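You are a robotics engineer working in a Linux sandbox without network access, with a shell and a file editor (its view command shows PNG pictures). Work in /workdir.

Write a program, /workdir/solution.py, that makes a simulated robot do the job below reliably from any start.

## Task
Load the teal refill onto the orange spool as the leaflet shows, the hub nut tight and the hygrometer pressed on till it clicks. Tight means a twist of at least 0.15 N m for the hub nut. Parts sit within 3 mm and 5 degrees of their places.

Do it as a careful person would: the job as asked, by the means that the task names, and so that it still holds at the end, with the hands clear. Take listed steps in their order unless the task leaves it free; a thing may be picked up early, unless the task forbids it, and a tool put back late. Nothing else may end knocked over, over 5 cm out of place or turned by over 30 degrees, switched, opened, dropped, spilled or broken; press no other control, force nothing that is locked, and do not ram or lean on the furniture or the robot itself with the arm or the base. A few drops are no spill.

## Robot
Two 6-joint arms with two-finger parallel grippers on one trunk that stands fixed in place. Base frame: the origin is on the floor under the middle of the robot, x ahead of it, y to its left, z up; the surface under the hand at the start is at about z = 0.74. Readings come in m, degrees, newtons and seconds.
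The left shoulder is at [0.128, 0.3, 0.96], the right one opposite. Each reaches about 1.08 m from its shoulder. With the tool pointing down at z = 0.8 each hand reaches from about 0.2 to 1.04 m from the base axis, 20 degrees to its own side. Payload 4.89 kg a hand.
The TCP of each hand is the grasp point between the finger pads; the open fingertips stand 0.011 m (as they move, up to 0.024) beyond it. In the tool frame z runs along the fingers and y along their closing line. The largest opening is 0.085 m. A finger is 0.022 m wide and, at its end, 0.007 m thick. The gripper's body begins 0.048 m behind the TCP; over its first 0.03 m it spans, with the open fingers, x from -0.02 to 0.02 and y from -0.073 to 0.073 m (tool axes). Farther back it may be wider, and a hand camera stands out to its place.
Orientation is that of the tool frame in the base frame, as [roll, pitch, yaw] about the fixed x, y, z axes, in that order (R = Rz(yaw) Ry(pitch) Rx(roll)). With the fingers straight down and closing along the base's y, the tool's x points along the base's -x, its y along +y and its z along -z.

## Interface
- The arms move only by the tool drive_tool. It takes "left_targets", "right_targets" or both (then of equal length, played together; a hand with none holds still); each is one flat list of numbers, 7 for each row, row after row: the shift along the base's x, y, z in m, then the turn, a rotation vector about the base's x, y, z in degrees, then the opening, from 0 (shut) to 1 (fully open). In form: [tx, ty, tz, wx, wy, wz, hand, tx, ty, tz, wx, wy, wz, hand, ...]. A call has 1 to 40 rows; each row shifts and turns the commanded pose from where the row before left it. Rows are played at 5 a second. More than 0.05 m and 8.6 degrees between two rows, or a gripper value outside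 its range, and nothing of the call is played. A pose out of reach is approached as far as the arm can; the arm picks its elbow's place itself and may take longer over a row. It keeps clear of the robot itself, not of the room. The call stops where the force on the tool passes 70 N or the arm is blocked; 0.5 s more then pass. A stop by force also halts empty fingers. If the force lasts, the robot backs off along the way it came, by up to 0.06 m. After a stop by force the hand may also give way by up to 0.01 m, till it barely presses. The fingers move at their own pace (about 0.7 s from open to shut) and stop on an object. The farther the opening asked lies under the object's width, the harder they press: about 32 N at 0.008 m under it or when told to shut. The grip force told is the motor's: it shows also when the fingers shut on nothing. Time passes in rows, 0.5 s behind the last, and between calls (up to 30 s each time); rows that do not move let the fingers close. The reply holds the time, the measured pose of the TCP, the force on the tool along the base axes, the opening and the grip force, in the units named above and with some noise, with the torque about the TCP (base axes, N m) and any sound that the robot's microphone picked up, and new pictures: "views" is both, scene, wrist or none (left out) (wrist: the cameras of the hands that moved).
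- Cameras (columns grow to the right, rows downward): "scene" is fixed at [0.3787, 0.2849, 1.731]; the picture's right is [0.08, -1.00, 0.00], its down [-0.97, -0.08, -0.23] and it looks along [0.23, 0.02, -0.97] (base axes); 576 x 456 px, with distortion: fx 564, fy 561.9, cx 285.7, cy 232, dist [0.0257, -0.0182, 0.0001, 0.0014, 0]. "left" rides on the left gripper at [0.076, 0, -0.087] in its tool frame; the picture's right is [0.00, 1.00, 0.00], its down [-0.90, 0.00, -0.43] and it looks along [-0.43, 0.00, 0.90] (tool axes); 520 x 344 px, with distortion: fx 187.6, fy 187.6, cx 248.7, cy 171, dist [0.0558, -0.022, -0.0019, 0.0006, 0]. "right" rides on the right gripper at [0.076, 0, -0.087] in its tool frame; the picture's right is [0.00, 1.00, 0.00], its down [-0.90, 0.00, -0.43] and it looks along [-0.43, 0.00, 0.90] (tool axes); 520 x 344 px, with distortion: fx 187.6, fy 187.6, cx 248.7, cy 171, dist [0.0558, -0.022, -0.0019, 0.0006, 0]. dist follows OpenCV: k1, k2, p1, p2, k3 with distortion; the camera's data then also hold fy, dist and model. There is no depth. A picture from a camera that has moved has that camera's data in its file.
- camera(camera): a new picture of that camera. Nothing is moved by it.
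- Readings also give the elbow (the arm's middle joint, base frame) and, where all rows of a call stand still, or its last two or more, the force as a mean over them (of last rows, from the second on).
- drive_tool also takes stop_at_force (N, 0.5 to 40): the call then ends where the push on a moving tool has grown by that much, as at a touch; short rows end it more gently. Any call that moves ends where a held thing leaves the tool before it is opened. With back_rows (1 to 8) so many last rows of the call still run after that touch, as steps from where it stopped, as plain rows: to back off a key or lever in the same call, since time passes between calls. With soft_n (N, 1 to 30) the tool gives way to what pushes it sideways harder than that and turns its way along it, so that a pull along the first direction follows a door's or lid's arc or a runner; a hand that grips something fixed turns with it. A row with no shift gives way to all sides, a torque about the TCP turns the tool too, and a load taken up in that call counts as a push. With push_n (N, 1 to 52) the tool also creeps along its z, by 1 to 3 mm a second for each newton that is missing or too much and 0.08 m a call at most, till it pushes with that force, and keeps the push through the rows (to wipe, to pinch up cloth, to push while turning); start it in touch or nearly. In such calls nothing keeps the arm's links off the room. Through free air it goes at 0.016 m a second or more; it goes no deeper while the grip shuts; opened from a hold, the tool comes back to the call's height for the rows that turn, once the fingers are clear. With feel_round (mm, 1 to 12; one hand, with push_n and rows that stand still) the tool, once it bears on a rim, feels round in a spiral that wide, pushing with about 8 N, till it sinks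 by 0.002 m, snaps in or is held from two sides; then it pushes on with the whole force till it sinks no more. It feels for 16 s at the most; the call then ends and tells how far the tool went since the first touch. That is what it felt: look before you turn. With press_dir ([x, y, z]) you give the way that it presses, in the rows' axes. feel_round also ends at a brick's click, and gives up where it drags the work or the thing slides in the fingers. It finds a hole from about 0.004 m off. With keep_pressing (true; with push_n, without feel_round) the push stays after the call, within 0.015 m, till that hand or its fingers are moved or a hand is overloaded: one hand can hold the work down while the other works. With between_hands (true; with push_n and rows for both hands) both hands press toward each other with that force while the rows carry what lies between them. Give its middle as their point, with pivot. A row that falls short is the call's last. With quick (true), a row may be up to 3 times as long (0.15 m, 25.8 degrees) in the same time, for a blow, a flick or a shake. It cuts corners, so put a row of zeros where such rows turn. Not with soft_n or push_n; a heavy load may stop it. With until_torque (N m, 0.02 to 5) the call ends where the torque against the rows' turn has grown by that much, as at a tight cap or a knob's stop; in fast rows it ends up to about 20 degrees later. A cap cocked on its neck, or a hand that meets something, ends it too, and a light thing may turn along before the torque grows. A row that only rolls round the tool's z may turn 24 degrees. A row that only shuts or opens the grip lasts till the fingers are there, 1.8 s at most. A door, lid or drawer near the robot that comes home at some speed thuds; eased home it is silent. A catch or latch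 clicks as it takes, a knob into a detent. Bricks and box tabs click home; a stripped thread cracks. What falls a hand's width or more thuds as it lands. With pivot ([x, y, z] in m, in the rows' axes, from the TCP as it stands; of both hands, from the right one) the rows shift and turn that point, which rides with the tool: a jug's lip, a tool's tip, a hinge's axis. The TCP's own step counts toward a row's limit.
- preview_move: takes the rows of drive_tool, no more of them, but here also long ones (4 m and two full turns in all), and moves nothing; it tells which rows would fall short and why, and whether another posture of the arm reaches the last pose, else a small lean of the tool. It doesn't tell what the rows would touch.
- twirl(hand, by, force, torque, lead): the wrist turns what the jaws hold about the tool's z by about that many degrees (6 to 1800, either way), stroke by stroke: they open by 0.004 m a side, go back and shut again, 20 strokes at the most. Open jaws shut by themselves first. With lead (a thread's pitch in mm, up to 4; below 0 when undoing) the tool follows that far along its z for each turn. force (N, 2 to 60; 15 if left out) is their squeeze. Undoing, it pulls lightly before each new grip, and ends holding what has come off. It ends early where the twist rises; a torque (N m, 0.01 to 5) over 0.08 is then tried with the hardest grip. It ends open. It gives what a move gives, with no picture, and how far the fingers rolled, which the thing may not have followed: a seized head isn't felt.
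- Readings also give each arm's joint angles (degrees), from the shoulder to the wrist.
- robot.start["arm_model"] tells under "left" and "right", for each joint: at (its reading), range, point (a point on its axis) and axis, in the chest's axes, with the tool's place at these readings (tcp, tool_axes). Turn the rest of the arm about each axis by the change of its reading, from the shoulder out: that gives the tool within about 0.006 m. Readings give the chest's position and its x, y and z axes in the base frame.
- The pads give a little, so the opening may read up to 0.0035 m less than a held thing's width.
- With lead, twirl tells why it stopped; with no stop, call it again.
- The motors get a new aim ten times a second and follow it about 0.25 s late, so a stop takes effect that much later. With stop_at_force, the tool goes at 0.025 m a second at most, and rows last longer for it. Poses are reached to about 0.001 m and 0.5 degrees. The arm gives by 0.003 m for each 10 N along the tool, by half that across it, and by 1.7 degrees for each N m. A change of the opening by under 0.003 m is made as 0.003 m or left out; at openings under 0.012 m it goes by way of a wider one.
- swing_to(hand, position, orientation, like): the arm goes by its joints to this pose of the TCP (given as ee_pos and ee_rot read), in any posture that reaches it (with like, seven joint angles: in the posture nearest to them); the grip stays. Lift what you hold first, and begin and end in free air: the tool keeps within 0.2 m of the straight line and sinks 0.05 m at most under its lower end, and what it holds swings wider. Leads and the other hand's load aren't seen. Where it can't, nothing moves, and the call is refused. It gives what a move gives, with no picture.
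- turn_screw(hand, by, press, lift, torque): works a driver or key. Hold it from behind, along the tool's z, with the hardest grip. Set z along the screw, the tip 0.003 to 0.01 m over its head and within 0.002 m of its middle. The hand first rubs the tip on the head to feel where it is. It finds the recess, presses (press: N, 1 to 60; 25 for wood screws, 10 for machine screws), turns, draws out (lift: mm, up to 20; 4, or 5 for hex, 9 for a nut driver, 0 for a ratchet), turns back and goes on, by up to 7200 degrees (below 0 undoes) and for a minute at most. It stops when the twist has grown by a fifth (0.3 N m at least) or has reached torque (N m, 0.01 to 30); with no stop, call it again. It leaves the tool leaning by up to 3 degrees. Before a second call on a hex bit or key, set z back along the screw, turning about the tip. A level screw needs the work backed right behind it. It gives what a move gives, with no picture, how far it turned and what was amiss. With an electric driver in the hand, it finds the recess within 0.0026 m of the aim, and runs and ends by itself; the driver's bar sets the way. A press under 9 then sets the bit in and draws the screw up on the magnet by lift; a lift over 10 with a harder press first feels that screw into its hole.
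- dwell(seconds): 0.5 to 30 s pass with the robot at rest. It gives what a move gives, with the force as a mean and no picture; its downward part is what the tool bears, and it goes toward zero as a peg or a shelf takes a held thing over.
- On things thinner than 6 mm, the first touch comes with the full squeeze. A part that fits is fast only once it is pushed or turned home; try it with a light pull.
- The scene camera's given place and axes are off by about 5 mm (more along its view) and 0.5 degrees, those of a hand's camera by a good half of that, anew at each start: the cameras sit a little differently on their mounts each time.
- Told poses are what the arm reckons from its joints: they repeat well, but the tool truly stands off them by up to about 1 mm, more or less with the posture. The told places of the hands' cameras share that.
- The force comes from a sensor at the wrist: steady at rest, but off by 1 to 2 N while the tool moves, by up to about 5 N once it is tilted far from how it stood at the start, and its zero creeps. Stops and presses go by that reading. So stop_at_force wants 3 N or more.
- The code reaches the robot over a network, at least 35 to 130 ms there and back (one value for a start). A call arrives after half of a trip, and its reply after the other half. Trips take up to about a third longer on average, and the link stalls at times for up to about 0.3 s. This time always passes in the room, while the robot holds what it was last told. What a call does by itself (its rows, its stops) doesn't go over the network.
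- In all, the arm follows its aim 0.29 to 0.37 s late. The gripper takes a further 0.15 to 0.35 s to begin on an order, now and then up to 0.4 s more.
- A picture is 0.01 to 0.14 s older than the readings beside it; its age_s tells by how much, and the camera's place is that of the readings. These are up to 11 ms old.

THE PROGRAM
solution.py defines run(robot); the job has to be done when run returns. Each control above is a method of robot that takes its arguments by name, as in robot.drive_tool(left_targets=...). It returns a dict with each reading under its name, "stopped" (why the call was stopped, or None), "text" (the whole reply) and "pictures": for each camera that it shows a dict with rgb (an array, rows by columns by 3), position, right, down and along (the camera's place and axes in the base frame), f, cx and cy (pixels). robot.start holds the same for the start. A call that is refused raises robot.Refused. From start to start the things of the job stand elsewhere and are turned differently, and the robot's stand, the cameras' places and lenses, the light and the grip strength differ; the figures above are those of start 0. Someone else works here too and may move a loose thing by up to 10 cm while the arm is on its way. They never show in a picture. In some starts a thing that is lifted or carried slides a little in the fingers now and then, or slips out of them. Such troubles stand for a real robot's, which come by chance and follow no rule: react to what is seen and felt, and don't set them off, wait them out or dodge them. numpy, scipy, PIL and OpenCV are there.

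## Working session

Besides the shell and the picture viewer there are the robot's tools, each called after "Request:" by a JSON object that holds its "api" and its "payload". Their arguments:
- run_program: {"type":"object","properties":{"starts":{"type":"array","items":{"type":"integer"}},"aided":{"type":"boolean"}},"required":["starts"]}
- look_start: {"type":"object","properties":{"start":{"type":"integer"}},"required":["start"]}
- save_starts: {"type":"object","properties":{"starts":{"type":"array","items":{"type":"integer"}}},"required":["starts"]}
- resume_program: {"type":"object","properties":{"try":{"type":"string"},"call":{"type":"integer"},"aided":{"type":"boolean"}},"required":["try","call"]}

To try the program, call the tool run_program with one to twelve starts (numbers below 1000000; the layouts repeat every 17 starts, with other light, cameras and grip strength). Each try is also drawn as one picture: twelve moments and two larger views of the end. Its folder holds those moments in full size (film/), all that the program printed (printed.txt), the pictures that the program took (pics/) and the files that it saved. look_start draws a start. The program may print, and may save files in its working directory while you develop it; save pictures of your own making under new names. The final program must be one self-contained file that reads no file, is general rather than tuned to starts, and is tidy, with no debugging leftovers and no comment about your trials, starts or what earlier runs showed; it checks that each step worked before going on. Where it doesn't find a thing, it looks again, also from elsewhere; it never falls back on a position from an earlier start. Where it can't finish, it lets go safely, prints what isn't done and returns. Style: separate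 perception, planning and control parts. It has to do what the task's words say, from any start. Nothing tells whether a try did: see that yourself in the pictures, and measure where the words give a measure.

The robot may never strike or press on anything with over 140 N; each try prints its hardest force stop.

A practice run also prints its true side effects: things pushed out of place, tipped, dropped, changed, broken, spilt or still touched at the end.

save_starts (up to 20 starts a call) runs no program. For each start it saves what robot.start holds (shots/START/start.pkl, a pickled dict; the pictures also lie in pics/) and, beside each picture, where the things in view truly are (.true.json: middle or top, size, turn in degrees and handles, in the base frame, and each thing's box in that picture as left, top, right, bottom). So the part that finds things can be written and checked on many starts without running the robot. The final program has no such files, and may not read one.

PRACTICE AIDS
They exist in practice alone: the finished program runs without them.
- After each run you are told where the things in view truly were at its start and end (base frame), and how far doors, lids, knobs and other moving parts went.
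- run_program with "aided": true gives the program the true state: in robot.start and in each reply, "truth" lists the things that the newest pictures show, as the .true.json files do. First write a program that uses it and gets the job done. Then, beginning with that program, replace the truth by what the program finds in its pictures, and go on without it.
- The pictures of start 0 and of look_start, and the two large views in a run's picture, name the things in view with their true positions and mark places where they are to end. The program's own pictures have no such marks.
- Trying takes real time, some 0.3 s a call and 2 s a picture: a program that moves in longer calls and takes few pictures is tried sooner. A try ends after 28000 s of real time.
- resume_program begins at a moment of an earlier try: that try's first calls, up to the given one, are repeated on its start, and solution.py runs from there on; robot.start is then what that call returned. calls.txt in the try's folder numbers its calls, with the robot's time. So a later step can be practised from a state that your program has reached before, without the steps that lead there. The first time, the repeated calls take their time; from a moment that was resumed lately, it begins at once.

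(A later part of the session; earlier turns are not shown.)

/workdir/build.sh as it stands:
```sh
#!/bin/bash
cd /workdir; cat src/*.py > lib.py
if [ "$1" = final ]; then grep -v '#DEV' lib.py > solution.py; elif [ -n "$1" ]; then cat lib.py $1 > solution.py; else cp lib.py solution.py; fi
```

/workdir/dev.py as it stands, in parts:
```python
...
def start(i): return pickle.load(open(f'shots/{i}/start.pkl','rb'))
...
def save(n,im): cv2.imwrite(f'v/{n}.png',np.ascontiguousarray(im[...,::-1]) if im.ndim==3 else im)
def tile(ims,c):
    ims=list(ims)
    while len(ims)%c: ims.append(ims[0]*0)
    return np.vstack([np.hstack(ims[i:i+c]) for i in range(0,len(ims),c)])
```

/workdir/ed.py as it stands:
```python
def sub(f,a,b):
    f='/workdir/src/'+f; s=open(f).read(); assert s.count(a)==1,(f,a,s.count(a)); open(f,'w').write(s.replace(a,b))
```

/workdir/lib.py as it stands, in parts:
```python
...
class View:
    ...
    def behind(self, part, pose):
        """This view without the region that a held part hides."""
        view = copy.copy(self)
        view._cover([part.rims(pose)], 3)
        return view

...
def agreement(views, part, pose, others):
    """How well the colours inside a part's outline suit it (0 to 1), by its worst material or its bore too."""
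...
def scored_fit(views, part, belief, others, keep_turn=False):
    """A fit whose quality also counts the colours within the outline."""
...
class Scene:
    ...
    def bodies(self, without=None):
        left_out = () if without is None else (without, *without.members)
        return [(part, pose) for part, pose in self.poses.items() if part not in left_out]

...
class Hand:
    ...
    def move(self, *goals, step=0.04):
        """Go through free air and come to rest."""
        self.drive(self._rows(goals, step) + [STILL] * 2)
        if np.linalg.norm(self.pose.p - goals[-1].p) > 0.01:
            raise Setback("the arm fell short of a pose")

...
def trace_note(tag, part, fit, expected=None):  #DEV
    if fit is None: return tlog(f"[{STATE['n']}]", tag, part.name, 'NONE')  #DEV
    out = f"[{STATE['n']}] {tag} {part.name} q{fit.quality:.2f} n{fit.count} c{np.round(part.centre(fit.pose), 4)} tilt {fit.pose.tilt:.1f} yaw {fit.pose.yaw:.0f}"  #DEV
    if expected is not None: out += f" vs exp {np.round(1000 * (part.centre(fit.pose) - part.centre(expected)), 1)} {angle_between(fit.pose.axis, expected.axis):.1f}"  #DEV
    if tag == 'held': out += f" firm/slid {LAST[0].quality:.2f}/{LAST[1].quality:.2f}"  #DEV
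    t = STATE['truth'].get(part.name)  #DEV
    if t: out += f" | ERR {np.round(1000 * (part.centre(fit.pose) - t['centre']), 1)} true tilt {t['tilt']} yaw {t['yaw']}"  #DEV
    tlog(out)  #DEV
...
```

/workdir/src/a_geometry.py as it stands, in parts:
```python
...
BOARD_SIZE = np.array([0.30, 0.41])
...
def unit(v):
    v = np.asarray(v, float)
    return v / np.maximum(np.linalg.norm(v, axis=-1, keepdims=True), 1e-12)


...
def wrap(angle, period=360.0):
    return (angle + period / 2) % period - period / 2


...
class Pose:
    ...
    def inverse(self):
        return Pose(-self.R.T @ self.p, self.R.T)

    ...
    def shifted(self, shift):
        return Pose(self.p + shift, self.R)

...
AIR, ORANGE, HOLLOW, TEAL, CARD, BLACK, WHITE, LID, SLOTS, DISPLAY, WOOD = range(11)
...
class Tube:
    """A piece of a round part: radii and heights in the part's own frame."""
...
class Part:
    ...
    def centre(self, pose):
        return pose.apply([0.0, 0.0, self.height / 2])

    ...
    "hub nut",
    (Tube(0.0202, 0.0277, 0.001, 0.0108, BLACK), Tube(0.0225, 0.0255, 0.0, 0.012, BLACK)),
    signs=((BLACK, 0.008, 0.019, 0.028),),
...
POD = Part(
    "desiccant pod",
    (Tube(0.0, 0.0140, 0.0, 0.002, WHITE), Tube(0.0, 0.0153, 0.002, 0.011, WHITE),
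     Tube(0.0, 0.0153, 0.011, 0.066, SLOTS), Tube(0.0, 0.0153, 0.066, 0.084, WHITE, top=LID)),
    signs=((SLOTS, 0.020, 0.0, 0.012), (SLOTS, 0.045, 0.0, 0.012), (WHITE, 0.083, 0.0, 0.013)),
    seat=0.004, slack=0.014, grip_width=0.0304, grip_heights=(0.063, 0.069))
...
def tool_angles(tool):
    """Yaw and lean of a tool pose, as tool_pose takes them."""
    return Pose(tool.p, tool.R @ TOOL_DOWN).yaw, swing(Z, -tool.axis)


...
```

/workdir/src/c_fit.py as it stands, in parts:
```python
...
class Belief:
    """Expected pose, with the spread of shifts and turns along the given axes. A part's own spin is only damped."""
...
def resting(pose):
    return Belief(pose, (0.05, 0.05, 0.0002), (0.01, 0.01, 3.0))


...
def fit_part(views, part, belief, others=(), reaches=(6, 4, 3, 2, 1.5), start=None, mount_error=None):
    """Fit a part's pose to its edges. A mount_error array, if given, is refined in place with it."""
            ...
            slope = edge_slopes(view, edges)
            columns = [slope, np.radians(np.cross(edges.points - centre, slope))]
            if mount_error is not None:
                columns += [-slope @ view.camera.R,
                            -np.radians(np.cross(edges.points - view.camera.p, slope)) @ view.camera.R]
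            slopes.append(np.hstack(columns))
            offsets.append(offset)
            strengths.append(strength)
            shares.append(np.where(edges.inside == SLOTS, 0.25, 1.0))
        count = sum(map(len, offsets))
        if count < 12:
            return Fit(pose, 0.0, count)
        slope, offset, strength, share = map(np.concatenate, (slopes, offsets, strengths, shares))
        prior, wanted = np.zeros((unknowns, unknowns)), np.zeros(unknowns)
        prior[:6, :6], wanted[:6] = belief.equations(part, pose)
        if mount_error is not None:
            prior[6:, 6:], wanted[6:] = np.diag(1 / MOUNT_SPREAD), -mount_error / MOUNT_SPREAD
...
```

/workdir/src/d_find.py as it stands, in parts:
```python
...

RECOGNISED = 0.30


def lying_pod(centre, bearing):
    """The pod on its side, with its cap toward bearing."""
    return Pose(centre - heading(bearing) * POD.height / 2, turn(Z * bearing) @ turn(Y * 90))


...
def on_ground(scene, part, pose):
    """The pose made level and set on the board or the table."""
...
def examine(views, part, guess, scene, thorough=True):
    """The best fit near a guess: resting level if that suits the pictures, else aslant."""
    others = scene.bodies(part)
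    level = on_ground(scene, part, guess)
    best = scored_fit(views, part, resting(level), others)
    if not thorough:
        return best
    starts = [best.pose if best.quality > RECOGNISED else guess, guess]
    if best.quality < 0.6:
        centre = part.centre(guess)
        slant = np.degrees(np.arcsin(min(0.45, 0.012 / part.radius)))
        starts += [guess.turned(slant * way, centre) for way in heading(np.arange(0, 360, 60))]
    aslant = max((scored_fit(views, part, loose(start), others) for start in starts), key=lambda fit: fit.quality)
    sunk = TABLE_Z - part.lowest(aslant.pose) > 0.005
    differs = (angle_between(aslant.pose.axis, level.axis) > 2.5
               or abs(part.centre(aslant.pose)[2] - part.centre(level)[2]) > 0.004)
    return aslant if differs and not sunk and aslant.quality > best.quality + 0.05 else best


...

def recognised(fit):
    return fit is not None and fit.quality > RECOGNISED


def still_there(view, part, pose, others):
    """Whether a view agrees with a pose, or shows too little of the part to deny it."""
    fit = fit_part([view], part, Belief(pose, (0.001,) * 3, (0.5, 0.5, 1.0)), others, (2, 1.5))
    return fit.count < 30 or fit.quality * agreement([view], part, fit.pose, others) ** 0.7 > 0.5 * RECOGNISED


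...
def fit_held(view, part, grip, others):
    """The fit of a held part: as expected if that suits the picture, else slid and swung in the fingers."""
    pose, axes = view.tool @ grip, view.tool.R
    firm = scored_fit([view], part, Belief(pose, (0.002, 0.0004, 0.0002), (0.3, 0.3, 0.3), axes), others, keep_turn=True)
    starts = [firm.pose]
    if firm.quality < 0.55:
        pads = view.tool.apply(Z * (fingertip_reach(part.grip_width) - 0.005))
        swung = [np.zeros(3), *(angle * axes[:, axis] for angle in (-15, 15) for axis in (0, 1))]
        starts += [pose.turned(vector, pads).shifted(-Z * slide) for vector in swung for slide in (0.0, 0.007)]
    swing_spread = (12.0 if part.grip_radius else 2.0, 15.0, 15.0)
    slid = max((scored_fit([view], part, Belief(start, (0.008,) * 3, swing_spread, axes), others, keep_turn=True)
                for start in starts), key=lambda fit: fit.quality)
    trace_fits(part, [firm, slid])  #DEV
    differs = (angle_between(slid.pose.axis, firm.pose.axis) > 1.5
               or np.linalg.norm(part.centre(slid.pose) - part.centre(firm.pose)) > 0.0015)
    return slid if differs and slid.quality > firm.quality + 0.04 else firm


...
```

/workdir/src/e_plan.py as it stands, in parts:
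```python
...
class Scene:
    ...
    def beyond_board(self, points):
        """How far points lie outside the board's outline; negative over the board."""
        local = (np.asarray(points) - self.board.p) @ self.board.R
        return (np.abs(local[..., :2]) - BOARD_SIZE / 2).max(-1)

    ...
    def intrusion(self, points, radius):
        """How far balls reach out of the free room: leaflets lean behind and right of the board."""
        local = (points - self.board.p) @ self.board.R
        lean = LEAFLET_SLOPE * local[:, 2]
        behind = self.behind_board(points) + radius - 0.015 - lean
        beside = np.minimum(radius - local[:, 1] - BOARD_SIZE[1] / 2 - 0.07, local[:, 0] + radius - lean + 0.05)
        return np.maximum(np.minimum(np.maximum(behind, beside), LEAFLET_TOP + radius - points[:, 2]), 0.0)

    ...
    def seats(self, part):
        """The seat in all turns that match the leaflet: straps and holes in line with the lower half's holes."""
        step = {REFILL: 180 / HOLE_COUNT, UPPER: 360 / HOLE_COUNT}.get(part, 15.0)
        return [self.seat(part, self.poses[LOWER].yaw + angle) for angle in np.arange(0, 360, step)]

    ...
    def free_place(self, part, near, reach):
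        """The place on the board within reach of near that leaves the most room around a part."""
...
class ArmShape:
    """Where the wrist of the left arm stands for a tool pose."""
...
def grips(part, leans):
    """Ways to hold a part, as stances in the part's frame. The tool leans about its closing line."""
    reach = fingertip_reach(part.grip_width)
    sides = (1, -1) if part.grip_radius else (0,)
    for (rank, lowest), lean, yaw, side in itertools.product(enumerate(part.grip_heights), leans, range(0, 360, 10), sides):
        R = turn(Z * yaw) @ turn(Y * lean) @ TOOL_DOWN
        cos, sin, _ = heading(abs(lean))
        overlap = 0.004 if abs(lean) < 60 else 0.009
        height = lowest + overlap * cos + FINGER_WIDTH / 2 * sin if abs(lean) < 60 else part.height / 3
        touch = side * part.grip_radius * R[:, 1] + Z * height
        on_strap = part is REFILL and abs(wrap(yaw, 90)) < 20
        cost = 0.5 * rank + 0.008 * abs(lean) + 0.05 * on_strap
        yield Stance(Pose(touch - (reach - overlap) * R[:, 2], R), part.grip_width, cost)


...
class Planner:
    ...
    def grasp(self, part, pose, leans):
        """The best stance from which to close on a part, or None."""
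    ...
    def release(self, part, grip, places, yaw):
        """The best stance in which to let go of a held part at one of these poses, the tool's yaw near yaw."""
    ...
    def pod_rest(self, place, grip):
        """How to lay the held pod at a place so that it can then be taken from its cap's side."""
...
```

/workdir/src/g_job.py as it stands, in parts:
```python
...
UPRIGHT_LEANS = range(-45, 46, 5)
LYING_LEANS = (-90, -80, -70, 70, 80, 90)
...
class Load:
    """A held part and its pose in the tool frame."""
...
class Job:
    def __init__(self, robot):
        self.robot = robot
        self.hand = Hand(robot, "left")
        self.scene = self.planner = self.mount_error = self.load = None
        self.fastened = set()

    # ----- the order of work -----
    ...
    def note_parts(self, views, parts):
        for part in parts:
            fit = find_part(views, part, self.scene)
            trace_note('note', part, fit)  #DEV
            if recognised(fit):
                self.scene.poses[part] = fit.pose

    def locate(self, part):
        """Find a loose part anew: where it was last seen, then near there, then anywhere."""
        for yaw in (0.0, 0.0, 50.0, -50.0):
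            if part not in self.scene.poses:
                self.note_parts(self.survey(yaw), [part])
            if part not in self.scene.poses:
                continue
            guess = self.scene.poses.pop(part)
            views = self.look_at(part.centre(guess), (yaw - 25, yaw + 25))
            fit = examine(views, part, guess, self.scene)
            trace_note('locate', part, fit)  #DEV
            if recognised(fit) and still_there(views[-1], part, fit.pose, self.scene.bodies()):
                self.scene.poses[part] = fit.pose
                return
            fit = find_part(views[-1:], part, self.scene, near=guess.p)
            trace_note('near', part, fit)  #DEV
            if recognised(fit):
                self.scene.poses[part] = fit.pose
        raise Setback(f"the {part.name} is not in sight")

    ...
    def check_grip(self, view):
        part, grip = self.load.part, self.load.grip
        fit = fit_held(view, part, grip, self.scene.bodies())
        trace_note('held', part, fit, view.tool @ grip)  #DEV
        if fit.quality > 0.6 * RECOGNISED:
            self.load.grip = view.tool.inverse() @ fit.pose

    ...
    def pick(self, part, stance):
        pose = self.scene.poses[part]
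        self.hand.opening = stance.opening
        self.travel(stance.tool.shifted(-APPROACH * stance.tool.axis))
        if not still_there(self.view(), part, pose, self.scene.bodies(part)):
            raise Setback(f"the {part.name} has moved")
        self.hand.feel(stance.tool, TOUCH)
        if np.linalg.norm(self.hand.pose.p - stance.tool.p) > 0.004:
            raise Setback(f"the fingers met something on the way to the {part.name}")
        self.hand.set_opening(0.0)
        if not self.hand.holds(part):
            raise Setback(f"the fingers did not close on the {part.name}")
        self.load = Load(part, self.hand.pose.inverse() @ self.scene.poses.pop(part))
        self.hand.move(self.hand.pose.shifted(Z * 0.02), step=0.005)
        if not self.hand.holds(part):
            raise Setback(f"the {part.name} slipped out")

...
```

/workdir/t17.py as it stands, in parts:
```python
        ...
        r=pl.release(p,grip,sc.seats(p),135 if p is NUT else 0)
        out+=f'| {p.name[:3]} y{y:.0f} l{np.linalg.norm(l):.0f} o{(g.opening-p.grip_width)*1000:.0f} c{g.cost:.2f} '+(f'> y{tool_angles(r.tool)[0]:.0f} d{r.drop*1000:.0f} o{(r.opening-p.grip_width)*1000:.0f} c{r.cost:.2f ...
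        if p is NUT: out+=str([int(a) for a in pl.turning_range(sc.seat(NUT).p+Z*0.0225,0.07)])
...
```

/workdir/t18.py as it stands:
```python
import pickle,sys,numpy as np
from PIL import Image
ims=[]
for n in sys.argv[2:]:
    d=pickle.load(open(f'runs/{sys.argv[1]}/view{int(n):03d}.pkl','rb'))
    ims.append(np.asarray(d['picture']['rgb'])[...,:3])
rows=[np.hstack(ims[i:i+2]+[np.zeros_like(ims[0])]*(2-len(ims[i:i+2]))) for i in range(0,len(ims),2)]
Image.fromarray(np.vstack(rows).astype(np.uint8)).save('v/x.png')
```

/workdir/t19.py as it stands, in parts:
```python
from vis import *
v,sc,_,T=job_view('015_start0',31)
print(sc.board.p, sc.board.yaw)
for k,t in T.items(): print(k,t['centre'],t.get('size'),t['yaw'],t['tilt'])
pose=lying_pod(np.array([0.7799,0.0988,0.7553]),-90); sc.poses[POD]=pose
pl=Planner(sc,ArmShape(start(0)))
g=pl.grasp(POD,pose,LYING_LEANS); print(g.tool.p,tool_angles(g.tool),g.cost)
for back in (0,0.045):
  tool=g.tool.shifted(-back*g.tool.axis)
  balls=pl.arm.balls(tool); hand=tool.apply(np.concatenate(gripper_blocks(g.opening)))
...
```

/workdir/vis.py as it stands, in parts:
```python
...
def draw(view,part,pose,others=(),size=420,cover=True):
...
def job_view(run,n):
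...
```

View /workdir/v/x.png

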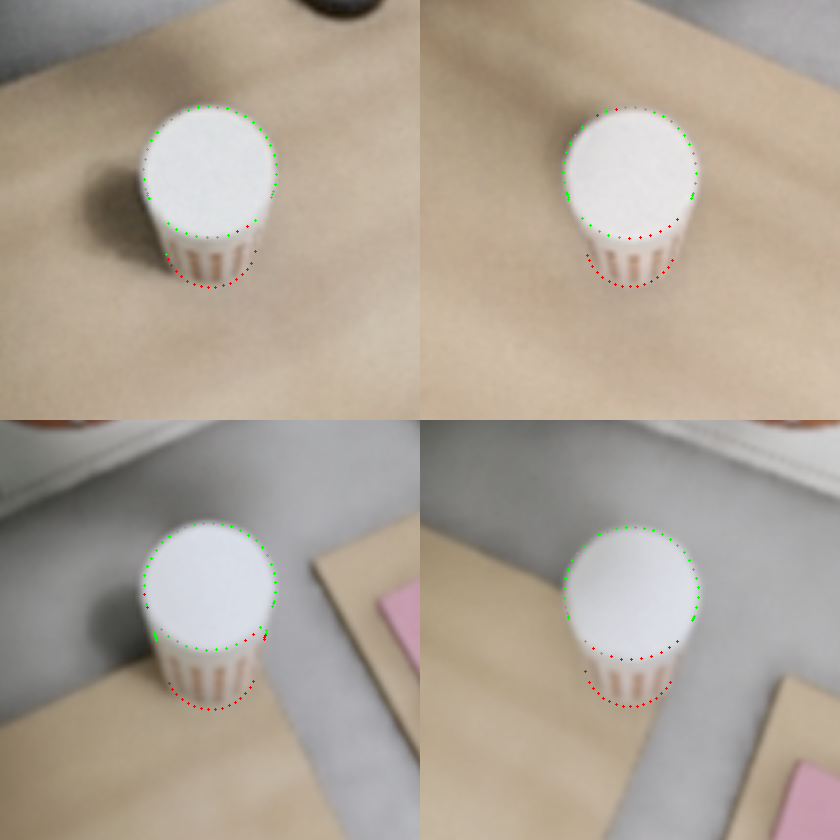

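```bash
cd /workdir; grep -n '^\[3[2-9]\]\|^\[4[01]\]' runs/015_start14/trace.txt | cut -c1-30 | head -20; awk 'NR>=92 && NR<=122' runs/015_start14/trace.txt | cut -c1-200
```

```text
97:[32] held upper spool half 
98:[32] spool lower spool half
101:[33] held upper spool half
107:[36] held upper spool half
108:[36] spool lower spool hal
111:[37] held upper spool half
112:[37] spool lower spool hal
120:[39] seated upper spool ha
123:[41] locate upper spool ha
    230.3 l [0.6205, 0.5616, 0.7823] y47 l15.0 F [-0.5, 0.4, 0.0] T 0.0 w 0.0784 0.1 {'stop_at_force': 4.0}
    232.6 l [0.6204, 0.5615, 0.7823] y47 l15.0 F [-0.6, 0.1, -0.2] T 0.02 w 0.054 22.9 
    234.6 l [0.6203, 0.5616, 0.8021] y47 l15.0 F [-0.3, 0.3, -1.0] T 0.01 w 0.054 22.3 
release [0.4538 0.3672 0.821 ] y-8 l15 o0.074 c0.02
    238.5 l [0.4697, 0.4815, 0.8905] y-8 l15.2 F [0.4, 0.8, -0.1] T 0.0 w 0.054 22.5 
[32] held upper spool half q0.88 n383 c[0.4724 0.4813 0.8675] tilt 0.6 yaw -48 vs exp [-2.1  0.3 -0.6] 0.4 firm/slid 0.88/0.88 | ERR [-0.6  0.3  0.5] true tilt 0 yaw -156.0
[32] spool lower spool half q0.53 n254 c[0.4578 0.3672 0.7845] tilt 0.0 yaw -11 | ERR [-0.2  0.2  0.5] true tilt 0 yaw 25.0
release [0.4561 0.3673 0.8216] y-7 l15 o0.074 c0.00
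    242.1 l [0.4558, 0.3674, 0.8619] y-7 l14.4 F [0.1, 0.6, 0.0] T 0.01 w 0.054 22.4 
[33] held upper spool half q0.81 n380 c[0.4581 0.3673 0.839 ] tilt 0.3 yaw -47 vs exp [-0.   0.1 -0.1] 0.1 firm/slid 0.81/0.81 | ERR [-0.9  0.3  0. ] true tilt 1 yaw -155.0
    246.0 l [0.4881, 0.4869, 0.9887] y0 l0.3 F [0.0, -0.3, -0.2] T 0.03 w 0.054 22.1 
    250.9 l [0.4883, 0.2475, 0.9883] y0 l0.2 F [0.2, -0.1, -0.2] T 0.03 w 0.0532 21.7 
    252.1 l [0.4885, 0.2471, 0.9909] y0 l0.2 F [0.3, 0.0, 0.3] T 0.02 w 0.0532 21.0 {'stop_at_force': 15.0}
release [0.4583 0.3664 0.8217] y-7 l15 o0.074 c0.01
    255.8 l [0.4717, 0.4807, 0.8927] y-7 l14.8 F [0.7, 0.3, 0.1] T 0.03 w 0.0532 21.5 
[36] held upper spool half q0.87 n397 c[0.4752 0.4804 0.8632] tilt 3.3 yaw -48 vs exp [ 1.2 -0.1 -6.3] 2.9 firm/slid 0.30/0.87 | ERR [-0.8  0.4  0.2] true tilt 3 yaw -156.0
[36] spool lower spool half q0.53 n274 c[0.4577 0.3665 0.7845] tilt 0.0 yaw -11 | ERR [-0.3 -0.5  0.5] true tilt 0 yaw 25.0
release [0.4565 0.3661 0.828 ] y-5 l12 o0.074 c0.00
    261.4 l [0.4564, 0.366, 0.8673] y-5 l11.5 F [0.5, 0.6, -0.2] T 0.03 w 0.0532 20.9 
[37] held upper spool half q0.79 n373 c[0.4584 0.3662 0.838 ] tilt 0.3 yaw -47 vs exp [-0.1  0.   0. ] 0.1 firm/slid 0.79/0.79 | ERR [-0.6  0.2  0. ] true tilt 1 yaw -155.0
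[37] spool lower spool half q0.51 n351 c[0.4577 0.3669 0.7845] tilt 0.0 yaw -11 | ERR [-0.3 -0.1  0.5] true tilt 0 yaw 25.0
release [0.4566 0.3664 0.828 ] y-6 l12 o0.074 c0.00
    263.9 l [0.4566, 0.366, 0.8684] y-5 l11.5 F [0.5, 0.6, -0.2] T 0.01 w 0.0532 21.1 
    266.2 l [0.4569, 0.3668, 0.8407] y-6 l11.7 F [0.3, 1.5, 1.4] T 0.03 w 0.0384 22.3 {'stop_at_force': 8.0} stopped in row 8 (left hand): the held thing left the tool; the commanded pose is now the m
    268.2 l [0.4568, 0.3664, 0.841] y-6 l11.7 F [0.7, 0.0, 0.3] T 0.02 w 0.0444 0.0 
    272.0 l [0.4564, 0.3665, 0.8991] y-6 l11.7 F [-0.1, 0.4, 0.2] T 0.01 w 0.0444 0.0 {'stop_at_force': 15.0}
    274.9 l [0.4852, 0.3536, 0.8892] y-25 l0.1 F [0.0, -0.2, 0.6] T 0.03 w 0.0853 0.0 
    277.8 l [0.4852, 0.3799, 0.8893] y25 l0.1 F [0.5, -0.1, 0.3] T 0.02 w 0.0853 0.0 
[39] seated upper spool half q0.37 n101 c[0.4559 0.3842 0.7636] tilt 2.2 yaw -9 vs exp [ -4.4   2.7 -34.9] 2.2 | ERR [ -5.1   2.2 -34.4] true tilt 0 yaw -148.0
    284.6 l [0.4831, 0.3968, 0.8833] y25 l0.1 F [0.2, 0.5, 0.3] T 0.02 w 0.0853 0.0 
    287.5 l [0.4831, 0.3716, 0.8833] y-25 l0.2 F [0.2, 0.4, 0.6] T 0.03 w 0.0853 0.1 
```

```bash
cd /workdir; cat > t23.py <<'E'
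from vis import *
vs=[job_view('015_start14',n) for n in (32,33)]
sc=vs[1][1]; ld=vs[1][2]
views=[a[0].behind(ld.part,a[0].tool@ld.grip) for a in vs]
whole,pose=sc.spool
fit=scored_fit(views,whole,resting(pose),sc.bodies(whole)); print(fit.quality,fit.count,fit.pose.p-pose.p)
f=fit_part(views[-1:], whole, Belief(fit.pose, (0.001,) * 3, (0.5, 0.5, 1.0)), sc.bodies(whole), (2, 1.5)); print(f.quality,f.count,agreement(views[-1:],whole,f.pose,sc.bodies(whole)))
save('x',tile([draw(v,whole,fit.pose,sc.bodies(whole),size=500) for v in views],2))
E
python t23.py
```

```text
0.4787562910181668 347 [-2.01082002e-04 -5.91464908e-04  4.69150698e-05]
0.5809076653412729 95 0.13609112799167633
```

View /workdir/v/x.png

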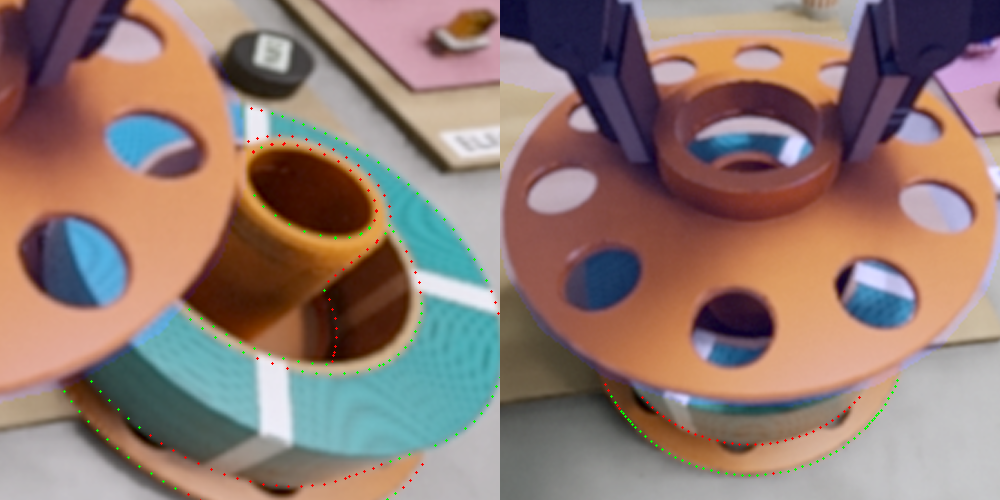

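```bash
cd /workdir; cat > e1.py <<'E'
from ed import sub
sub('a_geometry.py','''    (Tube(0.0202, 0.0277, 0.001, 0.0108, BLACK), Tube(0.0225, 0.0255, 0.0, 0.012, BLACK)),''','''    (Tube(0.0209, 0.0276, 0.0002, 0.0118, BLACK),),''')
sub('c_fit.py','''            shares.append(np.where(edges.inside == SLOTS, 0.25, 1.0))''','''            white_foot = (edges.inside == WHITE) & ((edges.points - pose.p) @ pose.axis < 0.012)
            shares.append(np.where((edges.inside == SLOTS) | white_foot, 0.25, 1.0))''')
sub('d_find.py','''    if not thorough:
        return best
''','''    if not thorough or (part is POD and level.tilt < 45 and recognised(best)):
        return best
''')
sub('d_find.py','''    return fit.count < 30 or fit.quality * agreement([view], part, fit.pose, others) ** 0.7 > 0.5 * RECOGNISED''','''    colours = max(agreement([view], part, fit.pose, others), 0.3)
    return fit.count < 30 or fit.quality * colours ** 0.7 > 0.5 * RECOGNISED''')
sub('d_find.py','slid.quality > firm.quality + 0.04 else','slid.quality > 1.25 * firm.quality else')
sub('e_plan.py','''        beside = np.minimum(radius - local[:, 1] - BOARD_SIZE[1] / 2 - 0.07, local[:, 0] + radius - lean + 0.05)''','''        beside = np.minimum(radius - local[:, 1] - BOARD_SIZE[1] / 2 - 0.085, local[:, 0] + radius - lean - 0.06)''')
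sub('e_plan.py','0.008 * abs(lean) + 0.05','0.008 * abs(wrap(lean, 90)) + 0.05')
sub('g_job.py','''        self.load = Load(part, self.hand.pose.inverse() @ self.scene.poses.pop(part))
        self.hand.move(self.hand.pose.shifted(Z * 0.02), step=0.005)
''','''        grip = self.hand.pose.inverse() @ self.scene.poses.pop(part)
        grip.p[1] = (stance.tool.inverse() @ pose).p[1]  # closing fingers centre the part
        self.load = Load(part, grip)
        off_board = self.scene.beyond_board(part.centre(pose)) > 0.03
        drift = 0.008 * off_board * unit((self.scene.board.p - pose.p) * [1, 1, 0])
        self.hand.move(self.hand.pose.shifted(Z * 0.02 + drift), step=0.005)
''')
sub('g_job.py','''            trace_note('note', part, fit)  #DEV
            if recognised(fit):''','''            trace_note('note', part, fit)  #DEV
            if recognised(fit, GLIMPSED):''')
sub('g_job.py','''            trace_note('near', part, fit)  #DEV
            if recognised(fit):''','''            trace_note('near', part, fit)  #DEV
            if recognised(fit, GLIMPSED):''')
sub('g_job.py','if fit.quality > 0.6 * RECOGNISED:','if recognised(fit, GLIMPSED):')
sub('d_find.py','''def recognised(fit):
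    return fit is not None and fit.quality > RECOGNISED''','''def recognised(fit, quality=RECOGNISED):
    return fit is not None and fit.quality > quality''')
sub('d_find.py','RECOGNISED = 0.30\n','RECOGNISED = 0.30\nGLIMPSED = 0.20  # enough for a closer look\n')
sub('g_job.py','''        self.fastened = set()
''','''        self.overview = []
        self.fastened = set()
''')
E
python e1.py; ./build.sh; sed -i 's/ d{r.drop\*1000:.0f}//' t17.py; python t19.py | tail -3; cat > t24.py <<'E'
from vis import *
import time
v,sc,_,T=job_view('015_start0',31)
pose=lying_pod(np.array([0.7799,0.0988,0.7553]),-90); sc.poses[POD]=pose
pl=Planner(sc,ArmShape(start(0))); t=time.time()
g=pl.grasp(POD,pose,(*UPRIGHT_LEANS,*LYING_LEANS)); print(g.tool.p,tool_angles(g.tool),g.cost,g.opening,time.time()-t)
grip=g.tool.inverse()@pose; del sc.poses[POD]
place=sc.free_place(POD,sc.board.p,0.2); print(place)
rest=pl.pod_rest(place,grip); print(POD.centre(rest),rest.axis,time.time()-t)
r=pl.release(POD,grip,[rest],-90); print(r.tool.p,tool_angles(r.tool),r.cost,r.opening)
sc.poses[POD]=rest=on_ground(sc,POD,rest)
g=pl.grasp(POD,rest,UPRIGHT_LEANS); print(g.tool.p,tool_angles(g.tool),g.cost,g.opening,time.time()-t)
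grip=g.tool.inverse()@rest; del sc.poses[POD]
r=pl.release(POD,grip,sc.seats(POD),0); print(r.tool.p,tool_angles(r.tool),r.cost,r.opening,time.time()-t)
E
python t24.py
```

```text
 [0.723 0.113 1.078]
 [0.632 0.137 1.036]
 [0.671 0.289 1.036]] [0. 0. 0. 0. 0.] 0.0
[0.77728965 0.1128     0.77010402] (-89.99999999999999, array([ 2.41470991e-15, -1.00000000e+01,  0.00000000e+00])) 0.12999999999999998 0.054400000000000004 1.4854497909545898
[0.669 0.364 0.749]
[0.669  0.364  0.7643] [ 8.66025404e-01 -5.00000000e-01  2.22044605e-16] 3.5748488903045654
[0.65687564 0.371      0.7793324 ] (-29.999999999999996, array([0.00000000e+00, 1.49033969e-15, 0.00000000e+00])) 0.12 0.0504
[0.70740954 0.33898398 0.77824985] (-25.849133951066985, array([29.38937221, 35.21034783, -0.        ])) 0.569305016095768 0.054400000000000004 4.529299974441528
[0.57472232 0.21874759 0.84077165] (-1.279257824601632, array([ -1.00464327, -44.98878407,   0.        ])) 0.002558515649203264 0.0504 4.564443826675415
```

```bash
cd /workdir
./build.sh
```

```text
(no output)
```

Request:
{"api": "run_program", "payload": {"starts": [34,42,36,44,49,50,41,46], "aided": true}}

```text
start 34: the program ran to its end; ended at 634 s after 252 calls; force stops 0; side effects: none; picture: runs/016_start34/film.png
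truly, at the start (base frame, m): lower spool half middle [0.586, 0.221, 0.784], turned 91.0 degrees; filament refill middle [0.48, 0.409, 0.767], turned -12.0 degrees; upper spool half middle [0.727, 0.482, 0.759], turned -90.0 degrees; desiccant pod middle [0.779, 0.1, 0.755], turned -179.0 degrees; hub nut middle [0.725, 0.348, 0.755], turned -90.0 degrees; hygrometer middle [0.787, 0.346, 0.757], turned -178.0 degrees; axis driver middle [0.57, 0.024, 0.766], turned 90.0 degrees; extruder driver middle [0.628, 0.024, 0.766], turned -90.0 degrees; extruder driver middle [0.57, 0.08, 0.766], turned -90.0 degrees; axis driver middle [0.628, 0.08, 0.766], turned 90.0 degrees; axis driver middle [0.686, 0.024, 0.766], turned -90.0 degrees; control board middle [0.576, -0.152, 0.776], turned -90.0 degrees; axis driver middle [0.686, 0.08, 0.766], turned -90.0 degrees; electronics board middle [0.618, -0.152, 0.749], turned -90.0 degrees; fan bridge middle [0.7, -0.152, 0.755], turned -90.0 degrees; control board leaflet middle [0.852, -0.152, 0.873], turned -90.0 degrees
truly, at the end (base frame, m): lower spool half middle [0.591, 0.222, 0.784], turned 81.0 degrees; filament refill middle [0.591, 0.222, 0.773], turned -26.0 degrees; upper spool half middle [0.591, 0.222, 0.798], turned -170.0 degrees; desiccant pod middle [0.592, 0.222, 0.795], turned -104.0 degrees; hub nut middle [0.591, 0.222, 0.815], turned -151.0 degrees; hygrometer middle [0.592, 0.222, 0.839], turned 176.0 degrees; spool board middle [0.653, 0.37, 0.744], turned -90.0 degrees; extruder driver middle [0.57, 0.08, 0.766], turned -90.0 degrees; axis driver middle [0.628, 0.08, 0.766], turned 90.0 degrees; computer module middle [0.56, -0.324, 0.765], turned -90.0 degrees; axis driver middle [0.686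, 0.08, 0.766], turned -90.0 degrees; axis driver middle [0.57, 0.024, 0.766], turned 90.0 degrees; extruder driver middle [0.628, 0.024, 0.766], turned -90.0 degrees; control board middle [0.576, -0.152, 0.776], turned -90.0 degrees; radio module middle [0.56, -0.398, 0.763], turned -90.0 degrees; blade fuse middle [0.62, -0.302, 0.761], turned -90.0 degrees
mount the filament refill: the filament refill has moved
could not mount the hygrometer
Not done: hygrometer

start 42: the program ran to its end; ended at 431 s after 167 calls; force stops 0; side effects: none; picture: runs/016_start42/film.png
truly, at the start (base frame, m): lower spool half middle [0.585, 0.244, 0.784], turned -92.0 degrees; filament refill middle [0.514, 0.419, 0.769], turned 46.0 degrees; upper spool half middle [0.732, 0.477, 0.759], turned -92.0 degrees; desiccant pod middle [0.791, 0.098, 0.757], turned 0.0 degrees; hub nut middle [0.752, 0.347, 0.755], turned -155.0 degrees; hygrometer middle [0.706, 0.244, 0.757], turned -163.0 degrees; axis driver middle [0.57, 0.024, 0.766], turned 90.0 degrees; extruder driver middle [0.57, 0.08, 0.766], turned -90.0 degrees; extruder driver middle [0.628, 0.024, 0.766], turned -90.0 degrees; axis driver middle [0.628, 0.08, 0.766], turned 90.0 degrees; axis driver middle [0.686, 0.024, 0.766], turned -90.0 degrees; axis driver middle [0.686, 0.08, 0.766], turned -90.0 degrees; control board middle [0.576, -0.152, 0.776], turned -90.0 degrees; electronics board middle [0.618, -0.152, 0.749], turned -90.0 degrees; fan bridge middle [0.7, -0.152, 0.755], turned -90.0 degrees; spool board middle [0.655, 0.367, 0.744], turned -92.0 degrees
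truly, at the end (base frame, m): lower spool half middle [0.59, 0.243, 0.784], turned -98.0 degrees; filament refill middle [0.59, 0.243, 0.773], turned 46.0 degrees; upper spool half middle [0.59, 0.243, 0.798], turned -169.0 degrees; desiccant pod middle [0.59, 0.243, 0.795], turned 86.0 degrees; hub nut middle [0.59, 0.243, 0.815], turned 146.0 degrees; hygrometer middle [0.59, 0.243, 0.839], turned -170.0 degrees; spool board middle [0.655, 0.367, 0.744], turned -92.0 degrees; extruder driver middle [0.57, 0.08, 0.766], turned -90.0 degrees; axis driver middle [0.628, 0.08, 0.766], turned 90.0 degrees; computer module middle [0.56, -0.324, 0.765], turned -90.0 degrees; axis driver middle [0.686, 0.08, 0.766], turned -90.0 degrees; axis driver middle [0.57, 0.024, 0.766], turned 90.0 degrees; extruder driver middle [0.628, 0.024, 0.766], turned -90.0 degrees; control board middle [0.576, -0.152, 0.776], turned -90.0 degrees; radio module middle [0.56, -0.398, 0.763], turned -90.0 degrees; blade fuse middle [0.62, -0.302, 0.761], turned -90.0 degrees
mount the desiccant pod: the desiccant pod cannot be put there as it is held
mount the desiccant pod: the desiccant pod cannot be put there as it is held
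The spool is loaded.

start 36: the program ran to its end; ended at 429 s after 165 calls; force stops 0; side effects: none; picture: runs/016_start36/film.png
truly, at the start (base frame, m): lower spool half middle [0.459, 0.259, 0.784], turned -106.0 degrees; filament refill middle [0.473, 0.454, 0.769], turned 114.0 degrees; upper spool half middle [0.677, 0.482, 0.759], turned -90.0 degrees; desiccant pod middle [0.575, 0.222, 0.791], turned 3.0 degrees; hub nut middle [0.675, 0.348, 0.755], turned -90.0 degrees; hygrometer middle [0.688, 0.161, 0.756], turned 97.0 degrees; extruder driver middle [0.578, 0.024, 0.766], turned -90.0 degrees; axis driver middle [0.52, 0.024, 0.766], turned 90.0 degrees; axis driver middle [0.578, 0.08, 0.766], turned 90.0 degrees; extruder driver middle [0.52, 0.08, 0.766], turned -90.0 degrees; axis driver middle [0.636, 0.024, 0.766], turned -90.0 degrees; axis driver middle [0.636, 0.08, 0.766], turned -90.0 degrees; control board middle [0.526, -0.152, 0.776], turned -90.0 degrees; electronics board middle [0.568, -0.152, 0.749], turned -90.0 degrees; fan bridge middle [0.65, -0.152, 0.755], turned -90.0 degrees; control board leaflet middle [0.802, -0.152, 0.873], turned -90.0 degrees
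truly, at the end (base frame, m): lower spool half middle [0.499, 0.289, 0.784], turned -112.0 degrees; filament refill middle [0.499, 0.289, 0.773], turned 105.0 degrees; upper spool half middle [0.499, 0.289, 0.798], turned -38.0 degrees; desiccant pod middle [0.499, 0.288, 0.795], turned 9.0 degrees; hub nut middle [0.499, 0.289, 0.815], turned -140.0 degrees; hygrometer middle [0.499, 0.288, 0.839], turned 147.0 degrees; spool board middle [0.603, 0.37, 0.744], turned -90.0 degrees; extruder driver middle [0.52, 0.08, 0.766], turned -90.0 degrees; computer module middle [0.51, -0.324, 0.765], turned -90.0 degrees; axis driver middle [0.578, 0.08, 0.766], turned 90.0 degrees; blade fuse middle [0.57, -0.302, 0.761], turned -90.0 degrees; axis driver middle [0.636, 0.08, 0.766], turned -90.0 degrees; control board middle [0.526, -0.152, 0.776], turned -90.0 degrees; radio module middle [0.51, -0.398, 0.763], turned -90.0 degrees; axis driver middle [0.52, 0.024, 0.766], turned 90.0 degrees; blade fuse middle [0.57, -0.357, 0.761], turned -90.0 degrees
The spool is loaded.

start 44: the program ran to its end; ended at 388 s after 149 calls; force stops 0; side effects: none; picture: runs/016_start44/film.png
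truly, at the start (base frame, m): lower spool half middle [0.557, 0.303, 0.784], turned 141.0 degrees; filament refill middle [0.524, 0.488, 0.769], turned 83.0 degrees; upper spool half middle [0.71, 0.559, 0.759], turned 117.0 degrees; desiccant pod middle [0.777, 0.152, 0.782], turned -3.0 degrees; hub nut middle [0.762, 0.237, 0.755], turned 0.0 degrees; hygrometer middle [0.765, 0.371, 0.757], turned 135.0 degrees; blower middle [0.578, -0.447, 0.764], turned -90.0 degrees; radio module middle [0.56, -0.348, 0.763], turned -90.0 degrees; blower middle [0.578, -0.493, 0.764], turned -90.0 degrees; hotend fan middle [0.552, -0.544, 0.754], turned -90.0 degrees; computer module middle [0.56, -0.274, 0.765], turned -90.0 degrees; hotend clamp middle [0.55, -0.608, 0.758], turned -90.0 degrees; blade fuse middle [0.62, -0.307, 0.761], turned -90.0 degrees; filament drive middle [0.665, -0.49, 0.763], turned -90.0 degrees; hotend middle [0.642, -0.575, 0.76], turned -90.0 degrees; blade fuse middle [0.62, -0.252, 0.761], turned -90.0 degrees
truly, at the end (base frame, m): lower spool half middle [0.563, 0.304, 0.784], turned 135.0 degrees; filament refill middle [0.564, 0.304, 0.773], turned 62.0 degrees; upper spool half middle [0.564, 0.304, 0.798], turned 62.0 degrees; desiccant pod middle [0.564, 0.304, 0.795], turned 79.0 degrees; hub nut middle [0.563, 0.304, 0.815], turned -33.0 degrees; hygrometer middle [0.564, 0.304, 0.839], turned 142.0 degrees; spool board middle [0.653, 0.42, 0.744], turned -90.0 degrees; extruder driver middle [0.57, 0.13, 0.766], turned -90.0 degrees; axis driver middle [0.628, 0.13, 0.766], turned 90.0 degrees; computer module middle [0.56, -0.274, 0.765], turned -90.0 degrees; axis driver middle [0.686, 0.13, 0.766], turned -90.0 degrees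; radio module middle [0.56, -0.348, 0.763], turned -90.0 degrees; axis driver middle [0.57, 0.074, 0.766], turned 90.0 degrees; extruder driver middle [0.628, 0.074, 0.766], turned -90.0 degrees; blade fuse middle [0.62, -0.252, 0.761], turned -90.0 degrees; blade fuse middle [0.62, -0.307, 0.761], turned -90.0 degrees
The spool is loaded.

start 49: the program ran to its end; ended at 407 s after 157 calls; force stops 0; side effects: none; picture: runs/016_start49/film.png
truly, at the start (base frame, m): lower spool half middle [0.532, 0.269, 0.784], turned -86.0 degrees; filament refill middle [0.507, 0.464, 0.769], turned -110.0 degrees; upper spool half middle [0.727, 0.482, 0.759], turned -90.0 degrees; desiccant pod middle [0.737, 0.168, 0.791], turned 154.0 degrees; hub nut middle [0.725, 0.348, 0.755], turned -90.0 degrees; hygrometer middle [0.776, 0.279, 0.757], turned -59.0 degrees; axis driver middle [0.57, 0.024, 0.766], turned 90.0 degrees; extruder driver middle [0.57, 0.08, 0.766], turned -90.0 degrees; extruder driver middle [0.628, 0.024, 0.766], turned -90.0 degrees; axis driver middle [0.628, 0.08, 0.766], turned 90.0 degrees; axis driver middle [0.686, 0.024, 0.766], turned -90.0 degrees; axis driver middle [0.686, 0.08, 0.766], turned -90.0 degrees; control board middle [0.576, -0.152, 0.776], turned -90.0 degrees; electronics board middle [0.618, -0.152, 0.749], turned -90.0 degrees; fan bridge middle [0.7, -0.152, 0.755], turned -90.0 degrees; control board leaflet middle [0.852, -0.152, 0.873], turned -90.0 degrees
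truly, at the end (base frame, m): lower spool half middle [0.537, 0.271, 0.784], turned -84.0 degrees; filament refill middle [0.538, 0.271, 0.773], turned -121.0 degrees; upper spool half middle [0.537, 0.271, 0.798], turned -13.0 degrees; desiccant pod middle [0.538, 0.271, 0.795], turned 167.0 degrees; hub nut middle [0.537, 0.271, 0.815], turned -141.0 degrees; hygrometer middle [0.538, 0.271, 0.839], turned -61.0 degrees; spool board middle [0.653, 0.37, 0.744], turned -90.0 degrees; extruder driver middle [0.57, 0.08, 0.766], turned -90.0 degrees; axis driver middle [0.628, 0.08, 0.766], turned 90.0 degrees; computer module middle [0.56, -0.324, 0.765], turned -90.0 degrees; axis driver middle [0.686, 0.08, 0.766], turned -90.0 degrees; axis driver middle [0.57, 0.024, 0.766], turned 90.0 degrees; control board middle [0.576, -0.152, 0.776], turned -90.0 degrees; radio module middle [0.56, -0.398, 0.763], turned -90.0 degrees; extruder driver middle [0.628, 0.024, 0.766], turned -90.0 degrees; blade fuse middle [0.62, -0.302, 0.761], turned -90.0 degrees
The spool is loaded.

start 50: the program ran to its end; ended at 614 s after 194 calls; force stops 0; side effects: none; picture: runs/016_start50/film.png
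truly, at the start (base frame, m): lower spool half middle [0.587, 0.245, 0.784], turned -90.0 degrees; filament refill middle [0.531, 0.493, 0.769], turned -35.0 degrees; upper spool half middle [0.727, 0.482, 0.759], turned -90.0 degrees; desiccant pod middle [0.706, 0.167, 0.791], turned 39.0 degrees; hub nut middle [0.725, 0.348, 0.755], turned -90.0 degrees; hygrometer middle [0.757, 0.276, 0.757], turned 51.0 degrees; axis driver middle [0.57, 0.024, 0.766], turned 90.0 degrees; extruder driver middle [0.57, 0.08, 0.766], turned -90.0 degrees; extruder driver middle [0.628, 0.024, 0.766], turned -90.0 degrees; axis driver middle [0.628, 0.08, 0.766], turned 90.0 degrees; axis driver middle [0.686, 0.024, 0.766], turned -90.0 degrees; control board middle [0.576, -0.152, 0.776], turned -90.0 degrees; axis driver middle [0.686, 0.08, 0.766], turned -90.0 degrees; electronics board middle [0.618, -0.152, 0.749], turned -90.0 degrees; spool board middle [0.653, 0.37, 0.744], turned -90.0 degrees; fan bridge middle [0.7, -0.152, 0.755], turned -90.0 degrees
truly, at the end (base frame, m): lower spool half middle [0.557, 0.238, 0.784], turned -95.0 degrees; filament refill middle [0.557, 0.238, 0.773], turned -75.0 degrees; upper spool half middle [0.557, 0.238, 0.798], turned -168.0 degrees; desiccant pod middle [0.644, 0.371, 0.791], turned 48.0 degrees; hub nut middle [0.557, 0.238, 0.815], turned -148.0 degrees; hygrometer middle [0.757, 0.276, 0.757], turned 51.0 degrees; spool board middle [0.653, 0.37, 0.744], turned -90.0 degrees; extruder driver middle [0.57, 0.08, 0.766], turned -90.0 degrees; axis driver middle [0.628, 0.08, 0.766], turned 90.0 degrees; computer module middle [0.56, -0.324, 0.765], turned -90.0 degrees; axis driver middle [0.686, 0.08, 0.766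], turned -90.0 degrees; axis driver middle [0.57, 0.024, 0.766], turned 90.0 degrees; control board middle [0.576, -0.152, 0.776], turned -90.0 degrees; extruder driver middle [0.628, 0.024, 0.766], turned -90.0 degrees; radio module middle [0.56, -0.398, 0.763], turned -90.0 degrees; blade fuse middle [0.62, -0.302, 0.761], turned -90.0 degrees
mount the desiccant pod: the desiccant pod did not go down to its seat
mount the desiccant pod: the desiccant pod did not go down to its seat
mount the desiccant pod: the desiccant pod did not go down to its seat
mount the desiccant pod: the desiccant pod did not go down to its seat
mount the desiccant pod: the desiccant pod did not go down to its seat
mount the desiccant pod: the spool had moved
mount the desiccant pod: the desiccant pod did not go down to its seat
mount the desiccant pod: the desiccant pod did not go down to its seat
mount the desiccant pod: the desiccant pod did not go down to its seat
mount the desiccant pod: the desiccant pod did not go down to its seat
could not mount the desiccant pod
Not done: desiccant pod, hygrometer

start 41: the program ran to its end; ended at 380 s after 148 calls; force stops 0; side effects: none; picture: runs/016_start41/film.png
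truly, at the start (base frame, m): lower spool half middle [0.59, 0.232, 0.784], turned -88.0 degrees; filament refill middle [0.502, 0.426, 0.769], turned -67.0 degrees; upper spool half middle [0.723, 0.473, 0.759], turned -88.0 degrees; desiccant pod middle [0.79, 0.346, 0.791], turned 100.0 degrees; hub nut middle [0.725, 0.339, 0.755], turned -88.0 degrees; hygrometer middle [0.731, 0.258, 0.757], turned -88.0 degrees; extruder driver middle [0.57, 0.08, 0.766], turned -90.0 degrees; axis driver middle [0.57, 0.024, 0.766], turned 90.0 degrees; axis driver middle [0.628, 0.08, 0.766], turned 90.0 degrees; extruder driver middle [0.628, 0.024, 0.766], turned -90.0 degrees; axis driver middle [0.686, 0.08, 0.766], turned -90.0 degrees; axis driver middle [0.686, 0.024, 0.766], turned -90.0 degrees; control board middle [0.576, -0.152, 0.776], turned -90.0 degrees; electronics board middle [0.618, -0.152, 0.749], turned -90.0 degrees; spool board middle [0.652, 0.359, 0.744], turned -88.0 degrees; fan bridge middle [0.7, -0.152, 0.755], turned -90.0 degrees
truly, at the end (base frame, m): lower spool half middle [0.595, 0.234, 0.784], turned -88.0 degrees; filament refill middle [0.595, 0.234, 0.773], turned -70.0 degrees; upper spool half middle [0.595, 0.234, 0.798], turned -160.0 degrees; desiccant pod middle [0.595, 0.234, 0.795], turned 99.0 degrees; hub nut middle [0.595, 0.234, 0.815], turned -145.0 degrees; hygrometer middle [0.595, 0.234, 0.839], turned -92.0 degrees; spool board middle [0.652, 0.359, 0.744], turned -88.0 degrees; extruder driver middle [0.57, 0.08, 0.766], turned -90.0 degrees; axis driver middle [0.628, 0.08, 0.766], turned 90.0 degrees; axis driver middle [0.686, 0.08, 0.766], turned -90.0 degrees; computer module middle [0.56, -0.324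, 0.765], turned -90.0 degrees; axis driver middle [0.57, 0.024, 0.766], turned 90.0 degrees; extruder driver middle [0.628, 0.024, 0.766], turned -90.0 degrees; control board middle [0.576, -0.152, 0.776], turned -90.0 degrees; radio module middle [0.56, -0.398, 0.763], turned -90.0 degrees; axis driver middle [0.686, 0.024, 0.766], turned -90.0 degrees
The spool is loaded.

start 46: the program ran to its end; ended at 374 s after 146 calls; force stops 0; side effects: none; picture: runs/016_start46/film.png
truly, at the start (base frame, m): lower spool half middle [0.671, 0.223, 0.784], turned -4.0 degrees; filament refill middle [0.659, 0.409, 0.769], turned -93.0 degrees; upper spool half middle [0.829, 0.482, 0.759], turned -90.0 degrees; desiccant pod middle [0.886, 0.192, 0.791], turned -14.0 degrees; hub nut middle [0.827, 0.348, 0.755], turned -90.0 degrees; hygrometer middle [0.861, 0.274, 0.757], turned 37.0 degrees; axis driver middle [0.67, 0.024, 0.766], turned 90.0 degrees; extruder driver middle [0.67, 0.08, 0.766], turned -90.0 degrees; extruder driver middle [0.728, 0.024, 0.766], turned -90.0 degrees; control board middle [0.676, -0.152, 0.776], turned -90.0 degrees; axis driver middle [0.728, 0.08, 0.766], turned 90.0 degrees; electronics board middle [0.718, -0.152, 0.749], turned -90.0 degrees; axis driver middle [0.786, 0.024, 0.766], turned -90.0 degrees; axis driver middle [0.786, 0.08, 0.766], turned -90.0 degrees; fan bridge middle [0.8, -0.152, 0.755], turned -90.0 degrees; computer module middle [0.66, -0.324, 0.765], turned -90.0 degrees
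truly, at the end (base frame, m): lower spool half middle [0.673, 0.225, 0.784], turned -7.0 degrees; filament refill middle [0.673, 0.225, 0.773], turned -116.0 degrees; upper spool half middle [0.673, 0.225, 0.798], turned 173.0 degrees; desiccant pod middle [0.672, 0.225, 0.795], turned -5.0 degrees; hub nut middle [0.673, 0.225, 0.815], turned -152.0 degrees; hygrometer middle [0.672, 0.225, 0.839], turned 37.0 degrees; spool board middle [0.755, 0.369, 0.744], turned -90.0 degrees; extruder driver middle [0.67, 0.08, 0.766], turned -90.0 degrees; axis driver middle [0.728, 0.08, 0.766], turned 90.0 degrees; axis driver middle [0.786, 0.08, 0.766], turned -90.0 degrees; axis driver middle [0.67, 0.024, 0.766], turned 90.0 degrees; extruder driver middle [0.728, 0.024, 0.766], turned -90.0 degrees; axis driver middle [0.786, 0.024, 0.766], turned -90.0 degrees; computer module middle [0.66, -0.324, 0.765], turned -90.0 degrees; radio module middle [0.66, -0.398, 0.763], turned -90.0 degrees; control board middle [0.676, -0.152, 0.776], turned -90.0 degrees
The spool is loaded.
```

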